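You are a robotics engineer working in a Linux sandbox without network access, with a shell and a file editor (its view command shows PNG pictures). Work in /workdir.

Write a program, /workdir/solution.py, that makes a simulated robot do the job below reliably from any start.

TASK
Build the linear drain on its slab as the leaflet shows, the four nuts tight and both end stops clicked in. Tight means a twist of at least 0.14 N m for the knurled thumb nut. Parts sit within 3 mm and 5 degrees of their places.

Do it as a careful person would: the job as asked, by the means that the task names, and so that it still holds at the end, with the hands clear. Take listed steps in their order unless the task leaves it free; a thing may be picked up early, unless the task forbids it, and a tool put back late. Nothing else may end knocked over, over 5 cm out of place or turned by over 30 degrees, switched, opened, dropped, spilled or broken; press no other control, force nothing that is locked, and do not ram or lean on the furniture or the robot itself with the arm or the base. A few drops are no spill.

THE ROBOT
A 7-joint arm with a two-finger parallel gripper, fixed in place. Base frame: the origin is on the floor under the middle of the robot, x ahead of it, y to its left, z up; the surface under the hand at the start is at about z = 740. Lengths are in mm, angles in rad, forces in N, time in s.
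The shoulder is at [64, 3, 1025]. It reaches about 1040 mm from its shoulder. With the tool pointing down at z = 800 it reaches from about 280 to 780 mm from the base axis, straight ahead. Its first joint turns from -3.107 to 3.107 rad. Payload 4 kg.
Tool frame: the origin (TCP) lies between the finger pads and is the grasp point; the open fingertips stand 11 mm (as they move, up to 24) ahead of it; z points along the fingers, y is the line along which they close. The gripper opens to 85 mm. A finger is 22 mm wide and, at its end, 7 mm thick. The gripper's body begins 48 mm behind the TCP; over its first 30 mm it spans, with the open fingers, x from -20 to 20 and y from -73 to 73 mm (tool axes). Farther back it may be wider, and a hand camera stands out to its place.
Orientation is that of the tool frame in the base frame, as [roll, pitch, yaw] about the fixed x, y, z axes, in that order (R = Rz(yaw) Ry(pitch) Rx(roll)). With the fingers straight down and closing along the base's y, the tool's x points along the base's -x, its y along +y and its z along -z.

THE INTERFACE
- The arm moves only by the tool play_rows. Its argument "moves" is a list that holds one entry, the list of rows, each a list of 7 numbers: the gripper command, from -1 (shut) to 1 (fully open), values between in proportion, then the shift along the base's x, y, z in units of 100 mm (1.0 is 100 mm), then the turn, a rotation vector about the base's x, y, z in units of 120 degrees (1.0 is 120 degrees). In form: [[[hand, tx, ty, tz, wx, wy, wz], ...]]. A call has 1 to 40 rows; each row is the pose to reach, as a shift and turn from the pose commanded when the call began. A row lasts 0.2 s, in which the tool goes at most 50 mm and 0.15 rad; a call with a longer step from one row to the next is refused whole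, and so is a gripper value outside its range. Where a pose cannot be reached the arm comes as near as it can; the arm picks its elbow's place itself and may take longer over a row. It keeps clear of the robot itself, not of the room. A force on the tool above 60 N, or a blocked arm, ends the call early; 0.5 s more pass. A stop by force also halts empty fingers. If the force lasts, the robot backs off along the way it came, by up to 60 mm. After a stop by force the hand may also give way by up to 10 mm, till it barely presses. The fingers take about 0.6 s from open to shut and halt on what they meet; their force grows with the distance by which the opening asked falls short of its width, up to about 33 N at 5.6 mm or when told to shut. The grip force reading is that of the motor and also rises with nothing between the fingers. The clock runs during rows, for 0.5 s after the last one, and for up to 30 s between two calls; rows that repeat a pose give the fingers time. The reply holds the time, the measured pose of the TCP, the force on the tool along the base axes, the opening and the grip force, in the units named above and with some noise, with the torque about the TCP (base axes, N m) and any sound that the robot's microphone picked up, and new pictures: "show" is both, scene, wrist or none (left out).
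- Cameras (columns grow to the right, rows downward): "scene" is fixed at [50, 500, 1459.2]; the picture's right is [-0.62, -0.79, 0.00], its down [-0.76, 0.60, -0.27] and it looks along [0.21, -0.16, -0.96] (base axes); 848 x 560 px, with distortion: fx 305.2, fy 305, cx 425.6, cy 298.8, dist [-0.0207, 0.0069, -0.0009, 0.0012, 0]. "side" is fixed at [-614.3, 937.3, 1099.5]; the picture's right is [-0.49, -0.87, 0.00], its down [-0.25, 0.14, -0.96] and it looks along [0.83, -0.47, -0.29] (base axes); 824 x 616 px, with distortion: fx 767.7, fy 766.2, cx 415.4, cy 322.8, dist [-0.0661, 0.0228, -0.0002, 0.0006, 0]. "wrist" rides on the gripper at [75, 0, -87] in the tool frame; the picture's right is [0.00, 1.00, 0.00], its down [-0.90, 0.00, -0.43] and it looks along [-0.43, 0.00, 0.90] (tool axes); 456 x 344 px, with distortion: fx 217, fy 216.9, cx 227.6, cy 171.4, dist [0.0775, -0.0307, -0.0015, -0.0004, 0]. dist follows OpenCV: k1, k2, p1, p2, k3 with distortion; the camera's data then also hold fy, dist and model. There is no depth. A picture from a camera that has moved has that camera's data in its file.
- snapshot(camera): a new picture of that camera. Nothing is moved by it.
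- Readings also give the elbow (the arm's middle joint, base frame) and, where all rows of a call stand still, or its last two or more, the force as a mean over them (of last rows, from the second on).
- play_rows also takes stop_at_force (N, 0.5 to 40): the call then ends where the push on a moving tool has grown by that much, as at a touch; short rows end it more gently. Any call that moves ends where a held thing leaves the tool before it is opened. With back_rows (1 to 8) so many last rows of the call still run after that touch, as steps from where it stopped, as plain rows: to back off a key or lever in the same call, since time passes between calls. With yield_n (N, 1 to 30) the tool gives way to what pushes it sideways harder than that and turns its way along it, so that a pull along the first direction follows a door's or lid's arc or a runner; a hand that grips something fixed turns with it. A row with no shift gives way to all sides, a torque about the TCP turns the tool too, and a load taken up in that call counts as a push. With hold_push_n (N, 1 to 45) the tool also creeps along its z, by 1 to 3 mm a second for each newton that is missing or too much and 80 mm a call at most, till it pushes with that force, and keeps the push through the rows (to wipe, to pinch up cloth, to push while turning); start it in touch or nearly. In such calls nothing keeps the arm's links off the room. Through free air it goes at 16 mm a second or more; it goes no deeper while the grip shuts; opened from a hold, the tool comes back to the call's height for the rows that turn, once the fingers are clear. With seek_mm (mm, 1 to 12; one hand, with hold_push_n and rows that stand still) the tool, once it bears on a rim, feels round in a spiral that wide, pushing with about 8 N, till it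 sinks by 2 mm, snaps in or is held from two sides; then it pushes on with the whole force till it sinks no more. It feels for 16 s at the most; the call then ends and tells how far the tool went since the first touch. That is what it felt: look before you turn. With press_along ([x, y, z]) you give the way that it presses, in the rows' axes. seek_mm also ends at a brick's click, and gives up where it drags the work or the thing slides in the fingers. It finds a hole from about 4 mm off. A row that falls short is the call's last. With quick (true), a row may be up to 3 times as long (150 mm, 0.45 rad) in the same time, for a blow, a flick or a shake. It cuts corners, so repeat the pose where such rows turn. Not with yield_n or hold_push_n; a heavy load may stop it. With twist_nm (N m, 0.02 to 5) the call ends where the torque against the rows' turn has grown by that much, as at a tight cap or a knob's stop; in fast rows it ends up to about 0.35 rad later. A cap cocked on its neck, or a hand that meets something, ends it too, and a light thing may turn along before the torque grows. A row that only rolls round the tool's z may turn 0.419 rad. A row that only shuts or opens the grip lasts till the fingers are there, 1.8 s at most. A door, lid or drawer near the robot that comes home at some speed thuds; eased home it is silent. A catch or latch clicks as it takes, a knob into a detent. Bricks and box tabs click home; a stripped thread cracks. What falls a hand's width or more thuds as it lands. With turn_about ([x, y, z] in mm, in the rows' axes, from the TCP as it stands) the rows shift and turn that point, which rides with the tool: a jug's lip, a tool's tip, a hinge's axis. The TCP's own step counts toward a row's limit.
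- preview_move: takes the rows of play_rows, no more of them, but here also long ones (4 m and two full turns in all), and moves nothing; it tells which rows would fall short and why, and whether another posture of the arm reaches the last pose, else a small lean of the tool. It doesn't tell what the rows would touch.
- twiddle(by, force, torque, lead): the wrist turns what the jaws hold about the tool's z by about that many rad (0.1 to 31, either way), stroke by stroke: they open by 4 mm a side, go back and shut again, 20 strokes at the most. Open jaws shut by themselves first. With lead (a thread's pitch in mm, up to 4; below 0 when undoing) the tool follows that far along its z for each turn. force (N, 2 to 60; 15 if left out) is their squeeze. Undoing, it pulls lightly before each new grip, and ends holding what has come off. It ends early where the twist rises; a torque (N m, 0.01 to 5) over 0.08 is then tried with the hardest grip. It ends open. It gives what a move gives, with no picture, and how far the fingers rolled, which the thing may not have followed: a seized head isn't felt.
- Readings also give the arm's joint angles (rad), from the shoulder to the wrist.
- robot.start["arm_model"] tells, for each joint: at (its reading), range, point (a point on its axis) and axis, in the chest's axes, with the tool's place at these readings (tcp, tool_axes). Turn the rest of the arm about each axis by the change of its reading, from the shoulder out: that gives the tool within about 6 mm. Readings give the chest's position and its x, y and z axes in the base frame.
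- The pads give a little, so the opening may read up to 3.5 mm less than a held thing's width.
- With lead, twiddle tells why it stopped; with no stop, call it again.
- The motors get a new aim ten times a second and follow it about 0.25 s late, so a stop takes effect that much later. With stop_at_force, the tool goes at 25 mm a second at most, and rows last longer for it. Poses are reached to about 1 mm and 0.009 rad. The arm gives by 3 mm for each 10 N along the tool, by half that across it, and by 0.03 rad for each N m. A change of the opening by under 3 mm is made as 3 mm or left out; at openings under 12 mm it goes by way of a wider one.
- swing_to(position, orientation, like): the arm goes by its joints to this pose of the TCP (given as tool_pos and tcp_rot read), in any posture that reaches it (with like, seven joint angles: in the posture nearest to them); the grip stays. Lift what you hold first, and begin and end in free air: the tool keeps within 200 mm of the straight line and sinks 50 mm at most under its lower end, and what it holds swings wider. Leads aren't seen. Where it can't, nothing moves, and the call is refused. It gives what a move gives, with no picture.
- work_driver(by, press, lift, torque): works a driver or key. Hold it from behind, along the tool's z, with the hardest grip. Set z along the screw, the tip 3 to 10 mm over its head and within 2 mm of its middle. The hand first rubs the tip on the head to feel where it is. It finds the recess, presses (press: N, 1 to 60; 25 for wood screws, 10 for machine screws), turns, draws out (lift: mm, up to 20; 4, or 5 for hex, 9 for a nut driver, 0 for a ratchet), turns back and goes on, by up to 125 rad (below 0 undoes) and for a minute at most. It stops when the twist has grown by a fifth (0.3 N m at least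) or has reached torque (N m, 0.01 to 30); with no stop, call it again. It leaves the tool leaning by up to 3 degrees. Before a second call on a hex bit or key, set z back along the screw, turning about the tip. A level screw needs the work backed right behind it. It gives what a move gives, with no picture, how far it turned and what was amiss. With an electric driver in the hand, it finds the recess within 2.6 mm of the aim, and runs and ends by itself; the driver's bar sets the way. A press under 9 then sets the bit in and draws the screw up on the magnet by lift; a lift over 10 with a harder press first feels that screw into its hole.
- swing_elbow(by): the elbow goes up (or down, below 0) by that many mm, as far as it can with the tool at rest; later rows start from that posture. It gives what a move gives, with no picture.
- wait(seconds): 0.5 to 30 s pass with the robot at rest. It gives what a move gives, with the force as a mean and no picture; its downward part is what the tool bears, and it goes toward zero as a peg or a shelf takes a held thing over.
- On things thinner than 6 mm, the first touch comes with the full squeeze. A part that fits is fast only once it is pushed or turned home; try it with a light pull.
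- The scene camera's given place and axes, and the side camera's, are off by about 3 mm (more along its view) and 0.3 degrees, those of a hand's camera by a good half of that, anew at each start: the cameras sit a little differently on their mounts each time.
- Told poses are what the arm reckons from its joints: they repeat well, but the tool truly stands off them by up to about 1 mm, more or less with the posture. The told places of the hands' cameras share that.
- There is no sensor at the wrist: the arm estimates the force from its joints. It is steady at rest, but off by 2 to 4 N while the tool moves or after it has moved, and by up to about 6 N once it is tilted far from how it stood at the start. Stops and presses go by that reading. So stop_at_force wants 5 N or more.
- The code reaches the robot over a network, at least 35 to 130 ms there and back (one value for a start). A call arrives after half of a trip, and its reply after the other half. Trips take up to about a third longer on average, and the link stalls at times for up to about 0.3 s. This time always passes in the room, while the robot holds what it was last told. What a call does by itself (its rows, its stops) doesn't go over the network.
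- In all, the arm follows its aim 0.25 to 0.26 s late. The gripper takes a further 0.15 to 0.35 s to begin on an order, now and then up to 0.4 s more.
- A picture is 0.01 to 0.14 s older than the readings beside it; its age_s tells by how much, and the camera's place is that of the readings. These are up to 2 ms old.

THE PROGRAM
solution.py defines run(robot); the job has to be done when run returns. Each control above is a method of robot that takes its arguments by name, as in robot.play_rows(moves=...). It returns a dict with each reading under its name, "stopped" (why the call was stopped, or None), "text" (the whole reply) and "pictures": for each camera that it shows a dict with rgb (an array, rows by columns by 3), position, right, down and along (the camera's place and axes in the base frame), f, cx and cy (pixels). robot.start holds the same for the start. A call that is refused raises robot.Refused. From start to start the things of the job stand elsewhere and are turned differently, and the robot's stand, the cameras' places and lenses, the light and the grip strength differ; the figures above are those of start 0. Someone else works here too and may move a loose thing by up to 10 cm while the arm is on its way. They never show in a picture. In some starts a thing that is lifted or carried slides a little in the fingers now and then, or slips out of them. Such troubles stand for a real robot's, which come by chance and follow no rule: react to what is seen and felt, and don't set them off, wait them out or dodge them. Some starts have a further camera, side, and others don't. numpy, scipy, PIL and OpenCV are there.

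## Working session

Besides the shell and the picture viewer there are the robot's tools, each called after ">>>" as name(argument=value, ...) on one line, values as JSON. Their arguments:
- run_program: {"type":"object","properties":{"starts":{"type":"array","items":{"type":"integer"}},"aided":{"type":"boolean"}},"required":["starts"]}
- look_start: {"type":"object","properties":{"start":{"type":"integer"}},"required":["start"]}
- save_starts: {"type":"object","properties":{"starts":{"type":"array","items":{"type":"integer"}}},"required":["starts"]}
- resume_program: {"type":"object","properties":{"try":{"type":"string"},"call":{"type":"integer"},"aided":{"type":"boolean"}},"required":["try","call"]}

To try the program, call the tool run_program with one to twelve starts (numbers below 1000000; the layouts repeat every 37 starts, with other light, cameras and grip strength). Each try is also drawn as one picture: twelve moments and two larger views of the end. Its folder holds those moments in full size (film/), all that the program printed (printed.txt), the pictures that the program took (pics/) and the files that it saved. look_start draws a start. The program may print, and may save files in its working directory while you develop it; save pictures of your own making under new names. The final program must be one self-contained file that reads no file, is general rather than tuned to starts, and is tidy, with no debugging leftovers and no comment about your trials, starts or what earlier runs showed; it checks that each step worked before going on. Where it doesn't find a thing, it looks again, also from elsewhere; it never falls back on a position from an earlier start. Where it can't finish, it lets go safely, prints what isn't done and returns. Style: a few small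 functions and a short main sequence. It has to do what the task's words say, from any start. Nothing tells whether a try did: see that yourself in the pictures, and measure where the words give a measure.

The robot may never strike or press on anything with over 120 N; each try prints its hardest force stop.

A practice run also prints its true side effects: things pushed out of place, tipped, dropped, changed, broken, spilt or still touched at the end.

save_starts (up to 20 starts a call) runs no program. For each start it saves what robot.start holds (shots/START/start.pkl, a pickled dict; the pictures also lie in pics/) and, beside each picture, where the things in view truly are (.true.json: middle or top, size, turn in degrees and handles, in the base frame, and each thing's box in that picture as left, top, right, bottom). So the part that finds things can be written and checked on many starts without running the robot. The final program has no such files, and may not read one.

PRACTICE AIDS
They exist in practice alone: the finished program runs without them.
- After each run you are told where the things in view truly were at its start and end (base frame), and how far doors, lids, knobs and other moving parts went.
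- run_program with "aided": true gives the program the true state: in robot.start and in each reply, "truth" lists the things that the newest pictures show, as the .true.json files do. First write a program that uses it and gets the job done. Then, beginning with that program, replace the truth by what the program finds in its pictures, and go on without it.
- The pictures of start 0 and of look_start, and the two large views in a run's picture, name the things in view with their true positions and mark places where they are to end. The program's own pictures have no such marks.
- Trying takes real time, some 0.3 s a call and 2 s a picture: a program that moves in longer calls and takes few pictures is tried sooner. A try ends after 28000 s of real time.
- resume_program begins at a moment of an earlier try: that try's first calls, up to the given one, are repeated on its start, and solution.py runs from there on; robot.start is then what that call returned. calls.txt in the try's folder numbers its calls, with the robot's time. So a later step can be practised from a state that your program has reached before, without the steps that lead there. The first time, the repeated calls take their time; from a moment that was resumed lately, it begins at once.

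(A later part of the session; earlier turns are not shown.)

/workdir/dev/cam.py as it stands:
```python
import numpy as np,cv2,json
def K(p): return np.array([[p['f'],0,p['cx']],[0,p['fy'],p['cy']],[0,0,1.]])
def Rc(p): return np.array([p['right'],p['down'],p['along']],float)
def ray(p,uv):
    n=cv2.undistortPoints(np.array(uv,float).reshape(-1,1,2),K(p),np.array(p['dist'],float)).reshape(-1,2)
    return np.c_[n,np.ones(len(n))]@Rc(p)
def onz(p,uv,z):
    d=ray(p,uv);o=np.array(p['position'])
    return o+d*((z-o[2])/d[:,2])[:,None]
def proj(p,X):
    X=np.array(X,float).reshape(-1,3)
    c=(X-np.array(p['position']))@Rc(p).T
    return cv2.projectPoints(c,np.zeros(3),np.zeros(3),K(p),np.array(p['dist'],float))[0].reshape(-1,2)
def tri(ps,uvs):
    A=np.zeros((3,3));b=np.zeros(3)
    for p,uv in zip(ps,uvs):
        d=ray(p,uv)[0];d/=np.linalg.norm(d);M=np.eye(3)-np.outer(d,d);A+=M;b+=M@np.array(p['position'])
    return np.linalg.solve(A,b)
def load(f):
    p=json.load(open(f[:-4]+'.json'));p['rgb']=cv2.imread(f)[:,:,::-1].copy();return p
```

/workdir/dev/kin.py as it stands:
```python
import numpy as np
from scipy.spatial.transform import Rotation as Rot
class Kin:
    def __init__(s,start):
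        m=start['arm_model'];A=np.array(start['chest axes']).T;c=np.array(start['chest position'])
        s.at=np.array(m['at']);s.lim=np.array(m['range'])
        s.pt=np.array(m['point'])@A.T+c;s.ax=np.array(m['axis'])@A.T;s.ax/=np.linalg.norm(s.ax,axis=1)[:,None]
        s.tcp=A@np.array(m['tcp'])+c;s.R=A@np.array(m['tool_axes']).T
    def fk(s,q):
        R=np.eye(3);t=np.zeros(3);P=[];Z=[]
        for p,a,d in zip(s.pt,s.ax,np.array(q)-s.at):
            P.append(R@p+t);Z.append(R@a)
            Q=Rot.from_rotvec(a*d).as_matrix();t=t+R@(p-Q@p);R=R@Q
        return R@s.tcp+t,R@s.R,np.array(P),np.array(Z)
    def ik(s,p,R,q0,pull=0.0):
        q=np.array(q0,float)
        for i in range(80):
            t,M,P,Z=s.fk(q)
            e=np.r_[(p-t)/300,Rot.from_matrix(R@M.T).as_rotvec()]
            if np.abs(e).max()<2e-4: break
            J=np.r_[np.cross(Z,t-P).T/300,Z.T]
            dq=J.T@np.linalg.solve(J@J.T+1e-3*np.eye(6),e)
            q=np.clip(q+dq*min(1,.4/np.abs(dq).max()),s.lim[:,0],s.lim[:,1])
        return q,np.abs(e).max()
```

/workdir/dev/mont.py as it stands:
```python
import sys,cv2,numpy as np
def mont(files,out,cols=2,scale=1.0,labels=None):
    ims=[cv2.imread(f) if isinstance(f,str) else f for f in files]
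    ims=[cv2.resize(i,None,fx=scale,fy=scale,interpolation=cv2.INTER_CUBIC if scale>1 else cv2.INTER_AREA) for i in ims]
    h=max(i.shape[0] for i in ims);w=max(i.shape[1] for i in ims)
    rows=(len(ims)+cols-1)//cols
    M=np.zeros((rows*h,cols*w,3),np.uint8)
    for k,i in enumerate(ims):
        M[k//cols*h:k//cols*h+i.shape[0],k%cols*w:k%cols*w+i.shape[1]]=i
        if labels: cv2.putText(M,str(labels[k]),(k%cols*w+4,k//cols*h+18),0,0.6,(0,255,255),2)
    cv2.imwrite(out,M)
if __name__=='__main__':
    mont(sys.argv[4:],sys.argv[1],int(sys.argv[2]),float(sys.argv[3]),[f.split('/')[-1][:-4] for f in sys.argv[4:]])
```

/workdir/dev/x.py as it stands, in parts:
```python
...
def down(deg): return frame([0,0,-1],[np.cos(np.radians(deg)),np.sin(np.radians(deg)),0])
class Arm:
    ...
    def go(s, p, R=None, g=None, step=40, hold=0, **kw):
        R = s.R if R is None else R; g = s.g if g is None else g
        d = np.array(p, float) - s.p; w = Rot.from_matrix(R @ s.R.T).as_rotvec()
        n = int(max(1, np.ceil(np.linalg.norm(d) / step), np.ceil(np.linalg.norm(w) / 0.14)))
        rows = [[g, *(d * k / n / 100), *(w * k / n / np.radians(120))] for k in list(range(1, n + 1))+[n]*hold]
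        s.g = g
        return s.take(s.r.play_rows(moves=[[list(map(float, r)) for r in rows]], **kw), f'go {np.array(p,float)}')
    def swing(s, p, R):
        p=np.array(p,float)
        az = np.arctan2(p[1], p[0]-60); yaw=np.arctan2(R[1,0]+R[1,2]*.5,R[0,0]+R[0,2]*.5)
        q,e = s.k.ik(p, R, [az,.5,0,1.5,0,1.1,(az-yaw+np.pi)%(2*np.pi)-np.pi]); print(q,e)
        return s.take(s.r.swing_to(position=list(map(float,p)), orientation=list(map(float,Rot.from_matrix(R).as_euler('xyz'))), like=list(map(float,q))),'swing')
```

>>> run_program(starts=[0])

```text
start 0: the program ran to its end; ended at 30 s after 16 calls; force stops 0; side effects: none; picture: runs/005_start0/film.png
truly, at the start (base frame, mm): outlet seal middle [312.0, 330.0, 763.0], turned 62.0 degrees; height sleeve middle [231.0, 237.0, 768.0], turned 31.0 degrees; height sleeve middle [282.0, 209.0, 768.0], turned -45.0 degrees; height sleeve middle [305.0, 170.0, 768.0], turned -62.0 degrees; height sleeve middle [368.0, 113.0, 768.0], turned 87.0 degrees; drain channel middle [-81.0, 747.0, 779.0], turned 43.0 degrees; support bridge middle [451.0, 298.0, 766.0], turned -45.0 degrees; support bridge middle [520.0, 234.0, 760.0], turned 90.0 degrees; odour trap middle [382.0, 269.0, 765.0], turned -45.0 degrees; hair sieve middle [435.0, 216.0, 767.0], turned -45.0 degrees; tile carrier middle [2.0, 659.0, 756.0], turned 43.0 degrees; stone strip middle [435.0, 428.0, 758.0], turned 45.0 degrees; stone strip middle [488.0, 375.0, 758.0], turned 45.0 degrees; stone strip middle [549.0, 299.0, 758.0], turned -38.0 degrees; knurled thumb nut middle [276.0, 282.0, 766.0], turned -45.0 degrees; knurled thumb nut middle [334.0, 236.0, 763.0], turned 11.0 degrees
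truly, at the end (base frame, mm): outlet seal middle [312.0, 330.0, 763.0], turned 62.0 degrees; height sleeve middle [231.0, 237.0, 768.0], turned 31.0 degrees; height sleeve middle [282.0, 209.0, 768.0], turned -45.0 degrees; height sleeve middle [305.0, 170.0, 768.0], turned -62.0 degrees; height sleeve middle [368.0, 113.0, 768.0], turned 87.0 degrees; drain channel middle [-81.0, 747.0, 779.0], turned 43.0 degrees; support bridge middle [451.0, 298.0, 766.0], turned -45.0 degrees; support bridge middle [520.0, 234.0, 760.0], turned 90.0 degrees; odour trap middle [382.0, 269.0, 765.0], turned -45.0 degrees; hair sieve middle [435.0, 216.0, 767.0], turned -45.0 degrees; tile carrier middle [2.0, 659.0, 756.0], turned 43.0 degrees; stone strip middle [435.0, 428.0, 758.0], turned 45.0 degrees; stone strip middle [488.0, 375.0, 758.0], turned 45.0 degrees; stone strip middle [549.0, 299.0, 758.0], turned -38.0 degrees; knurled thumb nut middle [276.0, 282.0, 766.0], turned -45.0 degrees; knurled thumb nut middle [334.0, 236.0, 763.0], turned 11.0 degrees
1.6] | wrist_torque: [-0.19, 0.27, -0.26] | width: 85.2 | gripper_force: 0.1 | joint angles: [0.883, 1.304, -0.468, 1.747, 2.766, 1.559, -2.677] 
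go [423.35 663.03 838.11] time: 24.3 | tool_pos: [423.9, 662.4, 837.8] | tcp_rot: [2.939, -1.507, 0.841] | wrist_force: [-0.8, 1.4, 1.6] | wrist_torque: [-0.3, 0.38, -0.2] | width: 85.2 | gripper_force: 0.1 | joint angles: [1.016, 1.346, -0.515, 1.578, 2.67, 1.524, -2.573] 
go [376.42 727.63 838.3 ] time: 25.4 | tool_pos: [376.2, 728.4, 838.6] | tcp_rot: [3.079, -1.506, 0.7] | wrist_force: [0.3, 2.0, 0.9] | wrist_torque: [-0.11, 0.21, -0.16] | width: 85.2 | gripper_force: 0.1 | joint angles: [1.15, 1.398, -0.557, 1.353, 2.581, 1.464, -2.459] 
go [347.3  689.93 787.54] time: 26.6 | tool_pos: [356.9, 699.6, 804.1] | tcp_rot: [2.944, -1.503, 0.835] | wrist_force: [0.0, 2.4, 1.3] | wrist_torque: [-0.19, 0.23, -0.17] | width: 85.2 | gripper_force: 0.1 | joint angles: [1.164, 1.445, -0.541, 1.433, 2.594, 1.56, -2.529] | the forearm leant on something, up to 39 N | stops so far: 1 | stopped in row 2: the arm was blocked; the commanded pose is now the measured one stopped in row 2: the arm was blocked; the commanded pose is now the measured one
go [428.81 577.73 787.21] time: 27.5 | tool_pos: [355.6, 694.4, 805.4] | tcp_rot: [2.988, -1.501, 0.794] | wrist_force: [0.7, 2.3, 0.6] | wrist_torque: [-0.12, 0.17, -0.27] | width: 85.2 | gripper_force: 0.2 | joint angles: [1.159, 1.436, -0.541, 1.459, 2.597, 1.573, -2.543] | the wrist leant on something, up to 17 N | stops so far: 2 | stopped in row 2: the arm was blocked; the commanded pose is now the measured one stopped in row 2: the arm was blocked; the commanded pose is now the measured one
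go [512.79 462.13 786.87] time: 28.3 | tool_pos: [360.3, 685.8, 806.0] | tcp_rot: [2.993, -1.501, 0.789] | wrist_force: [-0.5, 2.4, 1.1] | wrist_torque: [-0.14, 0.27, -0.44] | width: 85.2 | gripper_force: 0.1 | joint angles: [1.145, 1.429, -0.536, 1.492, 2.604, 1.585, -2.559] | the wrist leant on something, up to 17 N | stops so far: 3 | stopped in row 2: the arm was blocked; the commanded pose is now the measured one stopped in row 2: the arm was blocked; the commanded pose is now the measured one
go [364.6  521.57 921.78] time: 30.1 | tool_pos: [365.2, 522.2, 922.0] | tcp_rot: [3.051, -1.501, 0.73] | wrist_force: [0.3, 2.5, 1.5] | wrist_torque: [-0.28, 0.26, -0.41] | width: 85.2 | gripper_force: 0.0 | joint angles: [0.967, 1.122, -0.597, 2.166, 2.553, 1.861, -2.735] | stops so far: 3
```

```bash
cd /workdir; ls runs/005_start0/pics/*wrist.png; cat > dev/leaf.py <<'E'
import sys,glob; sys.path.insert(0,'dev')
from cam import *
from mont import mont
fs=sorted(glob.glob('runs/005_start0/pics/*wrist.png'))[2:]
ims=[cv2.imread(f)[30:300,80:380] for f in fs]
mont(ims[:5],'dev/m1.png',3,2.1);mont(ims[5:10][::-1],'dev/m2.png',3,2.1);mont([cv2.imread(fs[10]),cv2.imread(fs[-1])],'dev/m3.png',2,2)
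E
python3 dev/leaf.py
```

```text
runs/005_start0/pics/000_wrist.png
runs/005_start0/pics/003_wrist.png
runs/005_start0/pics/005_wrist.png
runs/005_start0/pics/006_wrist.png
runs/005_start0/pics/007_wrist.png
runs/005_start0/pics/008_wrist.png
runs/005_start0/pics/009_wrist.png
runs/005_start0/pics/011_wrist.png
runs/005_start0/pics/012_wrist.png
runs/005_start0/pics/013_wrist.png
runs/005_start0/pics/014_wrist.png
runs/005_start0/pics/015_wrist.png
runs/005_start0/pics/017_wrist.png
runs/005_start0/pics/018_wrist.png
runs/005_start0/pics/019_wrist.png
runs/005_start0/pics/020_wrist.png
```

View /workdir/dev/m1.png

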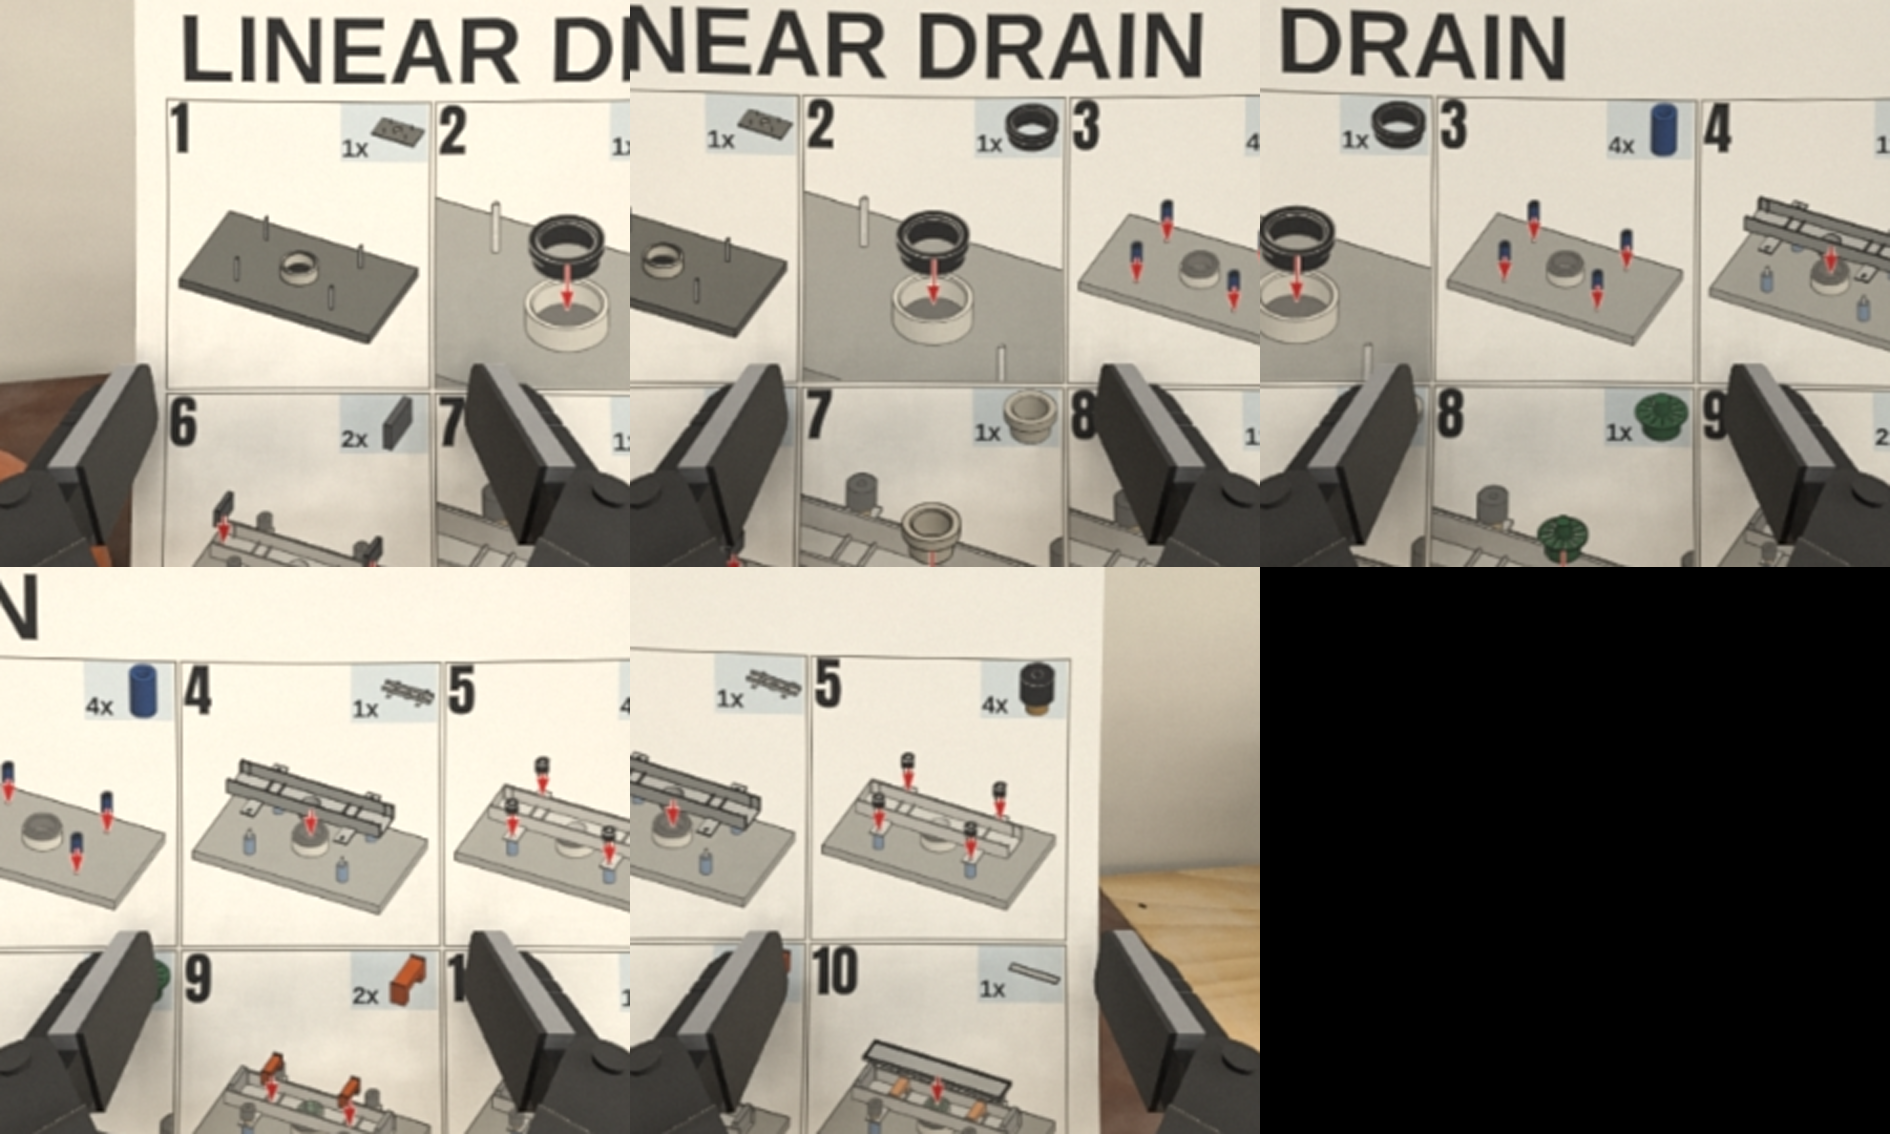

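View /workdir/dev/m2.png

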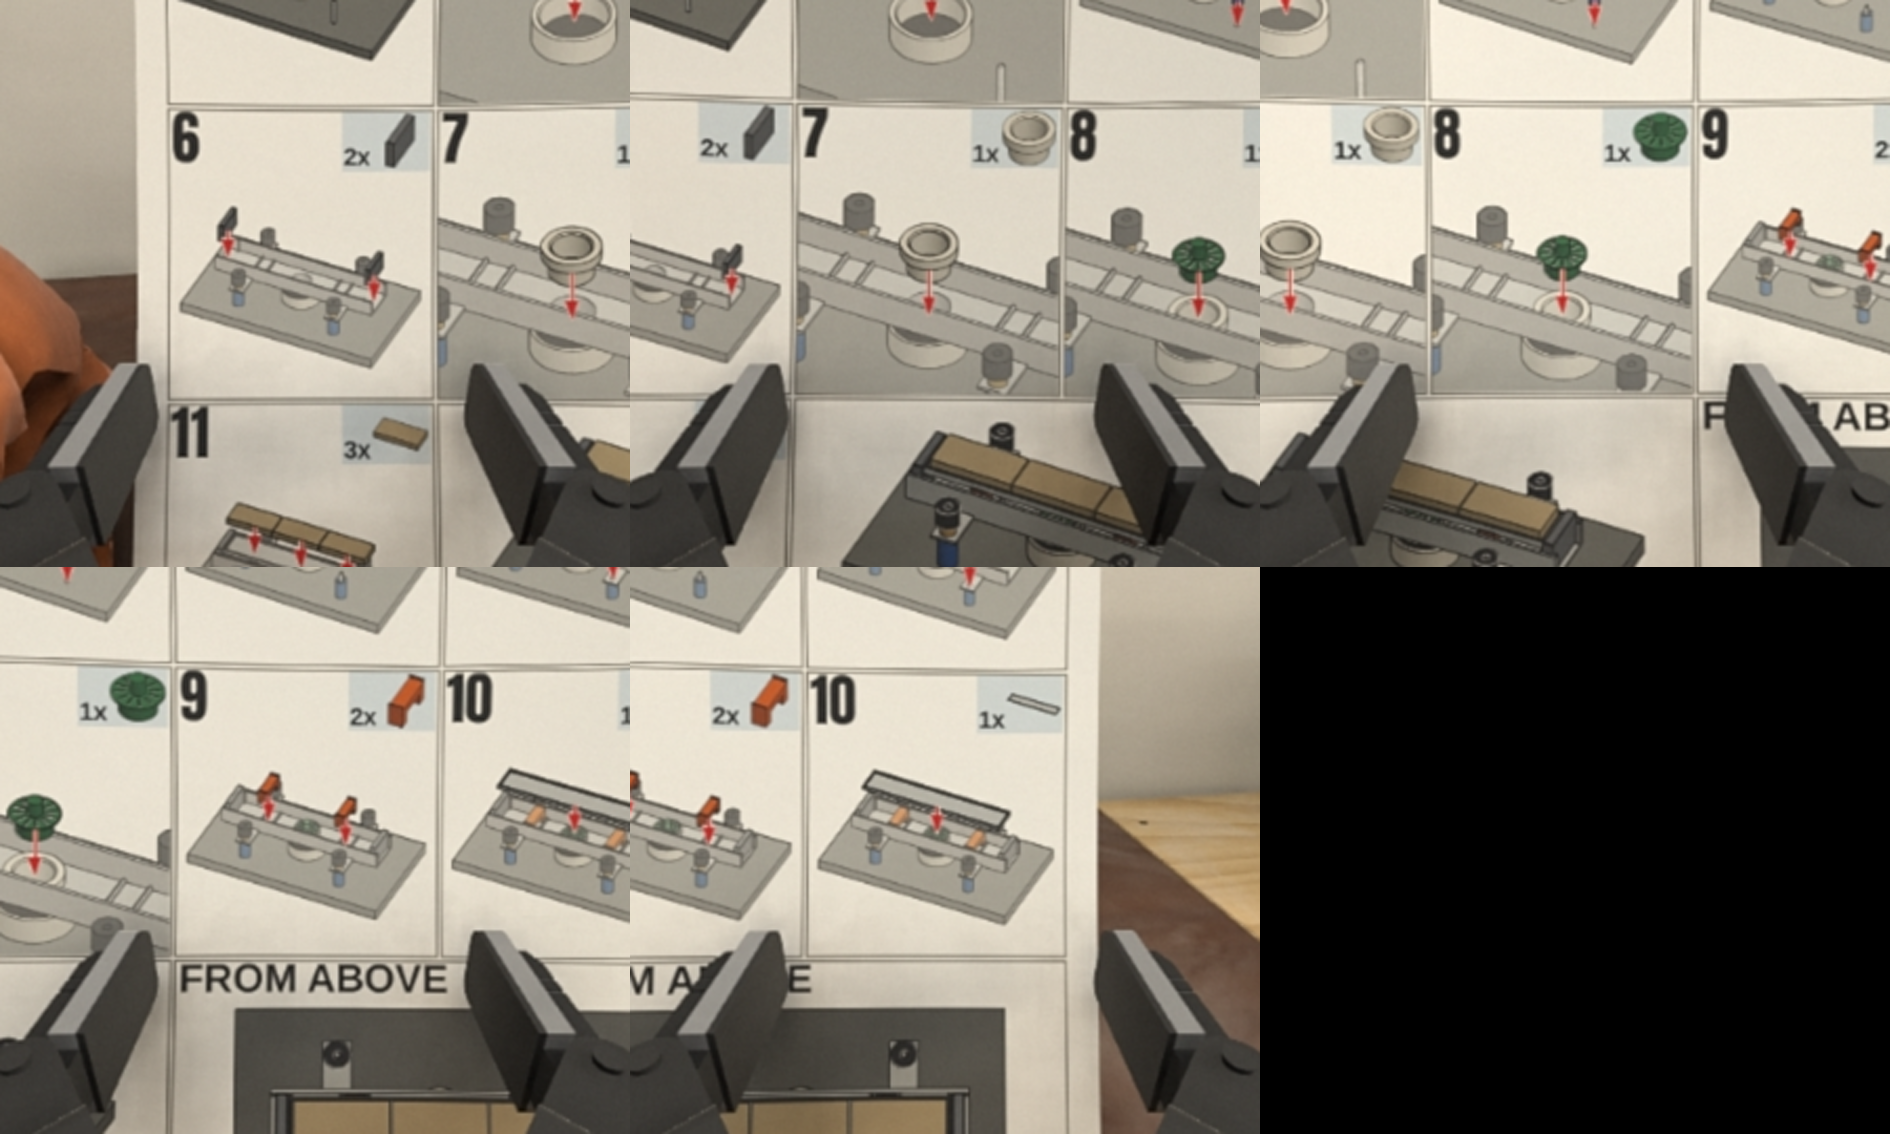

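View /workdir/dev/m3.png

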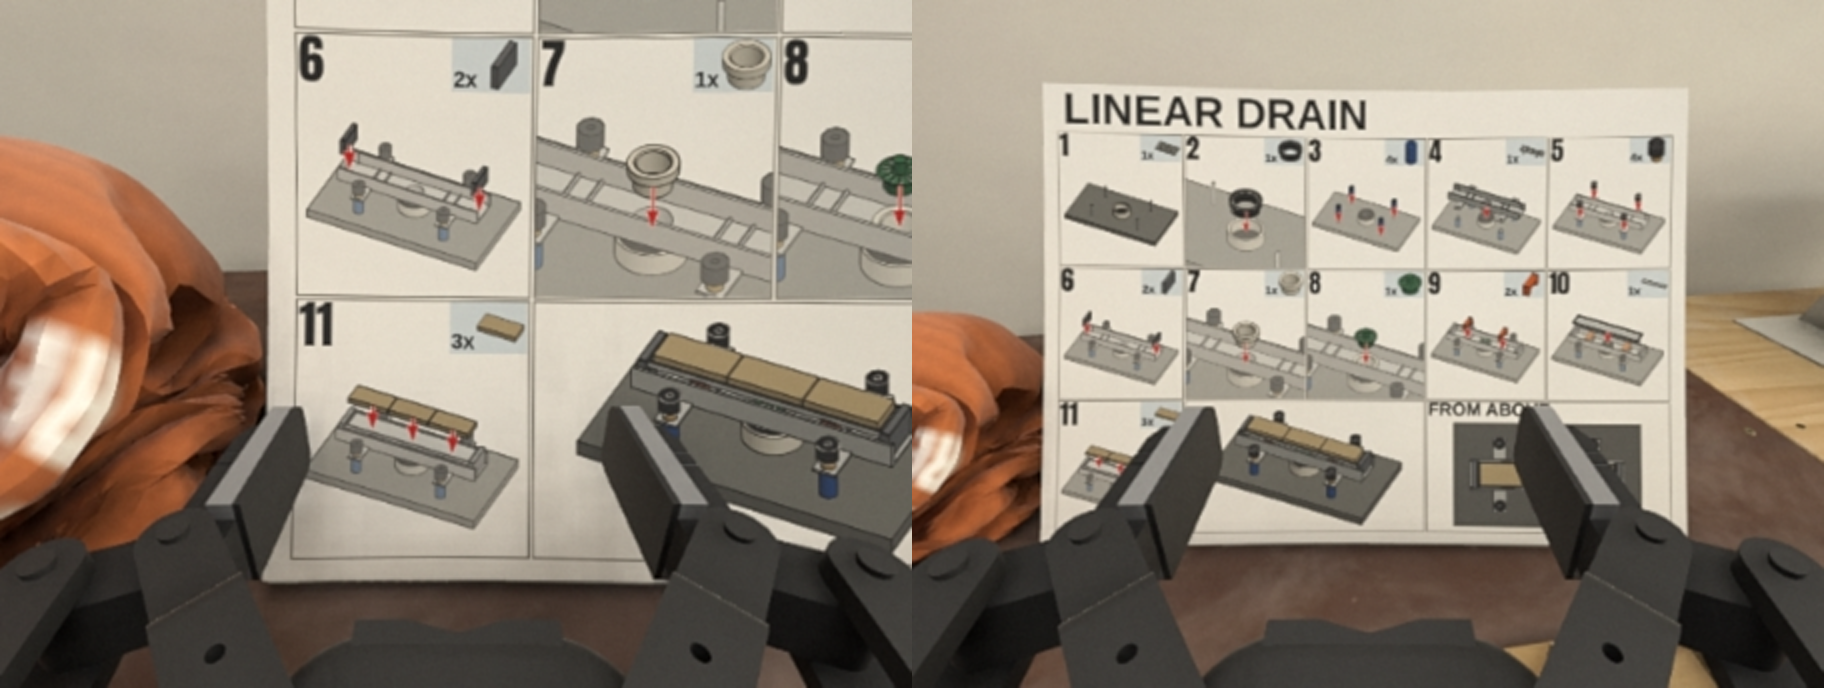

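```bash
cd /workdir
cat > solution.py <<'E'
import sys; sys.path.insert(0,'/workdir/dev')
from x import *
def run(robot):
    a = Arm(robot)
    a.swing([330, 400, 1050], down(45))
    def look(t, yaw, dist, tilt=0):
        R = down(yaw) @ Rot.from_euler('y', tilt, degrees=True).as_matrix()
        al = R @ np.array([-.431, 0, .902]); dn = R @ np.array([-.902, 0, -.431])
        c = np.array(t) - al * dist - dn * dist * -0.15
        p = c - R @ [75, 0, -87]
        if np.linalg.norm(p - a.p) > 150: a.go([*(a.p[:2]), max(a.p[2], 900)]); a.go([*p[:2], max(p[2], 900)], R)
        a.go(p, R, show='wrist')
    S = [183, 526, 780]
    look(S, 45, 300, 25); look(S, 45, 170); look(S, 135, 200); look(S, -45, 200); look(S, 45, 190, -25)
    C = [-81, 747, 780]
    look(C, 135, 240, 25); look(C, 45, 190); look([-81+85, 747+80, 790], 45, 140); look([-81-85, 747-80, 790], 135, 140); look([-81-85, 747-80, 790], 45, 150,-20); look(C, 135, 190,-25)
    look([2, 659, 760], 135, 190, 25); look([2-70, 659-65, 760], 135, 140, 0)
    look([390, 280, 760], 45, 300, 25)
    for t in ([290, 230, 765], [350, 310, 765], [400, 180, 765], [440, 300, 765], [500, 330, 765]):
        look(t, 45, 150); look(t, -45, 150, -15)
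E
```

```text
(no output)
```

>>> run_program(starts=[0], aided=true)

```text
start 0: the program ran to its end; ended at 83 s after 35 calls; force stops 0; side effects: none; picture: runs/006_start0/film.png
truly, at the start (base frame, mm): outlet seal middle [312.0, 330.0, 763.0], turned 62.0 degrees; height sleeve middle [231.0, 237.0, 768.0], turned 31.0 degrees; height sleeve middle [282.0, 209.0, 768.0], turned -45.0 degrees; height sleeve middle [305.0, 170.0, 768.0], turned -62.0 degrees; height sleeve middle [368.0, 113.0, 768.0], turned 87.0 degrees; drain channel middle [-81.0, 747.0, 779.0], turned 43.0 degrees; support bridge middle [451.0, 298.0, 766.0], turned -45.0 degrees; support bridge middle [520.0, 234.0, 760.0], turned 90.0 degrees; odour trap middle [382.0, 269.0, 765.0], turned -45.0 degrees; hair sieve middle [435.0, 216.0, 767.0], turned -45.0 degrees; tile carrier middle [2.0, 659.0, 756.0], turned 43.0 degrees; stone strip middle [435.0, 428.0, 758.0], turned 45.0 degrees; stone strip middle [488.0, 375.0, 758.0], turned 45.0 degrees; stone strip middle [549.0, 299.0, 758.0], turned -38.0 degrees; knurled thumb nut middle [276.0, 282.0, 766.0], turned -45.0 degrees; knurled thumb nut middle [334.0, 236.0, 763.0], turned 11.0 degrees
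truly, at the end (base frame, mm): outlet seal middle [312.0, 330.0, 763.0], turned 62.0 degrees; height sleeve middle [231.0, 237.0, 768.0], turned 31.0 degrees; height sleeve middle [282.0, 209.0, 768.0], turned -45.0 degrees; height sleeve middle [305.0, 170.0, 768.0], turned -62.0 degrees; height sleeve middle [368.0, 113.0, 768.0], turned 87.0 degrees; drain channel middle [-81.0, 747.0, 779.0], turned 43.0 degrees; support bridge middle [451.0, 298.0, 766.0], turned -45.0 degrees; support bridge middle [520.0, 234.0, 760.0], turned 90.0 degrees; odour trap middle [382.0, 269.0, 765.0], turned -45.0 degrees; hair sieve middle [435.0, 216.0, 767.0], turned -45.0 degrees; tile carrier middle [-12.0, 726.0, 756.0], turned 42.0 degrees; stone strip middle [435.0, 428.0, 758.0], turned 45.0 degrees; stone strip middle [488.0, 375.0, 758.0], turned 45.0 degrees; stone strip middle [549.0, 299.0, 758.0], turned -38.0 degrees; knurled thumb nut middle [276.0, 282.0, 766.0], turned -45.0 degrees; knurled thumb nut middle [334.0, 236.0, 763.0], turned 11.0 degrees
-0.096, 0.623, 0.061] 
go [339.68 320.32 828.95] time: 62.9 | tool_pos: [339.2, 320.1, 828.7] | tcp_rot: [3.136, 0.262, -0.784] | wrist_force: [-2.3, 0.3, 1.8] | wrist_torque: [0.19, -0.15, -0.07] | width: 85.2 | gripper_force: 0.1 | joint angles: [0.913, 0.604, 0.361, 1.895, -0.637, 0.838, -0.915] 
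go [339.2 320.1 900. ] time: 63.9 | tool_pos: [339.2, 319.3, 899.9] | tcp_rot: [3.138, 0.262, -0.785] | wrist_force: [-1.7, 0.7, 1.4] | wrist_torque: [-0.08, 0.04, 0.03] | width: 85.2 | gripper_force: 0.0 | joint angles: [0.955, 0.476, 0.414, 1.824, -0.529, 1.007, -1.045] 
go [378.33 158.33 900.  ] time: 66.8 | tool_pos: [378.3, 158.4, 900.3] | tcp_rot: [3.14, -0.004, 0.787] | wrist_force: [-1.7, 2.9, 1.3] | wrist_torque: [-0.25, -0.11, 0.06] | width: 85.2 | gripper_force: 0.1 | joint angles: [0.62, 0.304, 0.202, 2.03, -0.082, 0.81, 0.419] 
go [378.33 158.33 823.  ] time: 67.7 | tool_pos: [377.7, 158.4, 822.4] | tcp_rot: [-3.136, 0.009, 0.787] | wrist_force: [-1.5, 1.9, 0.6] | wrist_torque: [-0.15, -0.05, 0.12] | width: 85.2 | gripper_force: 0.0 | joint angles: [0.576, 0.475, 0.159, 2.115, -0.138, 0.571, 0.468] 
go [389.68 190.32 828.95] time: 70.7 | tool_pos: [391.3, 190.5, 829.6] | tcp_rot: [3.14, 0.26, -0.791] | wrist_force: [-1.1, 0.3, 1.2] | wrist_torque: [0.02, -0.08, 0.09] | width: 85.2 | gripper_force: 0.0 | joint angles: [0.651, 0.586, 0.456, 1.958, -0.618, 0.892, -0.583] 
go [418.33 278.33 823.  ] time: 73.6 | tool_pos: [417.6, 278.7, 822.8] | tcp_rot: [3.141, -0.004, 0.791] | wrist_force: [-1.3, 0.7, 0.8] | wrist_torque: [0.0, 0.06, 0.04] | width: 85.2 | gripper_force: 0.2 | joint angles: [0.782, 0.62, 0.183, 1.803, -0.161, 0.73, 0.279] 
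go [429.68 310.32 828.95] time: 76.6 | tool_pos: [429.1, 310.2, 828.7] | tcp_rot: [3.137, 0.265, -0.792] | wrist_force: [-2.2, 2.0, 0.9] | wrist_torque: [-0.32, -0.12, 0.07] | width: 85.2 | gripper_force: 0.1 | joint angles: [0.815, 0.73, 0.454, 1.655, -0.656, 1.018, -0.834] 
go [478.33 308.33 823.  ] time: 79.5 | tool_pos: [478.9, 307.9, 823.9] | tcp_rot: [3.14, 0.002, 0.787] | wrist_force: [-1.3, 1.5, 1.1] | wrist_torque: [-0.16, 0.07, -0.04] | width: 85.2 | gripper_force: 0.0 | joint angles: [0.747, 0.735, 0.192, 1.552, -0.166, 0.873, 0.29] 
go [489.68 340.32 828.95] time: 82.5 | tool_pos: [489.1, 340.6, 829.2] | tcp_rot: [3.141, 0.26, -0.785] | wrist_force: [-2.5, 1.0, 1.6] | wrist_torque: [-0.02, -0.31, -0.02] | width: 85.2 | gripper_force: 0.2 | joint angles: [0.77, 0.846, 0.449, 1.389, -0.641, 1.145, -0.906]
```

```bash
cd /workdir; fs=($(ls runs/006_start0/pics/*wrist.png)); python3 dev/mont.py dev/m1.png 2 2 ${fs[@]:1:4};  python3 dev/mont.py dev/m2.png 2 2 ${fs[@]:6:6}; grep -c . runs/006_start0/printed.txt; grep -n "reach\|stop" runs/006_start0/printed.txt | cut -c1-420
```

```text
37
14:go [-94.31 733.69 876.66] time: 33.2 | tool_pos: [-85.3, 727.0, 881.1] | tcp_rot: [-3.095, -0.068, 1.03] | wrist_force: [-2.0, 2.3, 0.8] | wrist_torque: [-0.3, -0.12, -0.01] | width: 85.2 | gripper_force: 0.0 | joint angles: [1.768, 1.328, -0.169, 0.045, 0.178, 1.686, -0.742] | out of reach, approached as far as the arm can: row 11 (row 11: joint 4 at its end (1 is at the shoulder); short by 6.0 mm and 0.122 rad) 
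15:go [-19.76 803.24 838.33] time: 34.2 | tool_pos: [-83.0, 728.7, 879.4] | tcp_rot: [-3.093, -0.068, 1.021] | wrist_force: [-1.5, 2.2, 1.7] | wrist_torque: [-0.35, -0.04, 0.13] | width: 85.2 | gripper_force: 0.0 | joint angles: [1.766, 1.34, -0.168, 0.021, 0.178, 1.696, -0.745] | out of reach, approached as far as the arm can: row 1 (row 1: joint 4 at its end (1 is at the shoulder); short by 34.0 mm and 0.087 rad) 
17:go [-172.34  660.66  854.98] time: 40.3 | tool_pos: [-155.5, 649.2, 845.8] | tcp_rot: [-3.066, 0.15, 1.646] | wrist_force: [-1.6, 1.1, 0.8] | wrist_torque: [0.04, -0.03, 0.04] | width: 85.2 | gripper_force: 0.1 | joint angles: [1.838, 1.386, -0.262, 0.04, 0.152, 1.847, -0.232] | out of reach, approached as far as the arm can: row 6 (row 6: joint 4 at its end (1 is at the shoulder); short by 3.0 mm and 0.07 rad) 
18:go [-97.83 763.83 875.56] time: 41.1 | tool_pos: [-153.9, 649.1, 846.1] | tcp_rot: [-3.066, 0.15, 1.654] | wrist_force: [-2.1, 1.3, 1.1] | wrist_torque: [0.08, -0.1, 0.09] | width: 85.2 | gripper_force: 0.1 | joint angles: [1.836, 1.382, -0.262, 0.049, 0.154, 1.843, -0.222] | out of reach, approached as far as the arm can: row 1 (row 1: joint 4 at its end (1 is at the shoulder); short by 21.0 mm and 0.122 rad) 
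19:go [-153.9  649.1  900. ] time: 42.2 | tool_pos: [-153.6, 647.8, 864.1] | tcp_rot: [-3.065, 0.145, 1.654] | wrist_force: [-1.7, -0.4, -0.2] | wrist_torque: [0.1, -0.13, 0.09] | width: 85.2 | gripper_force: 0.1 | joint angles: [1.84, 1.368, -0.26, 0.021, 0.152, 1.88, -0.223] | out of reach, approached as far as the arm can: row 1 (row 1: joint 4 at its end (1 is at the shoulder); short by 9.0 mm and 0.0 rad) 
```

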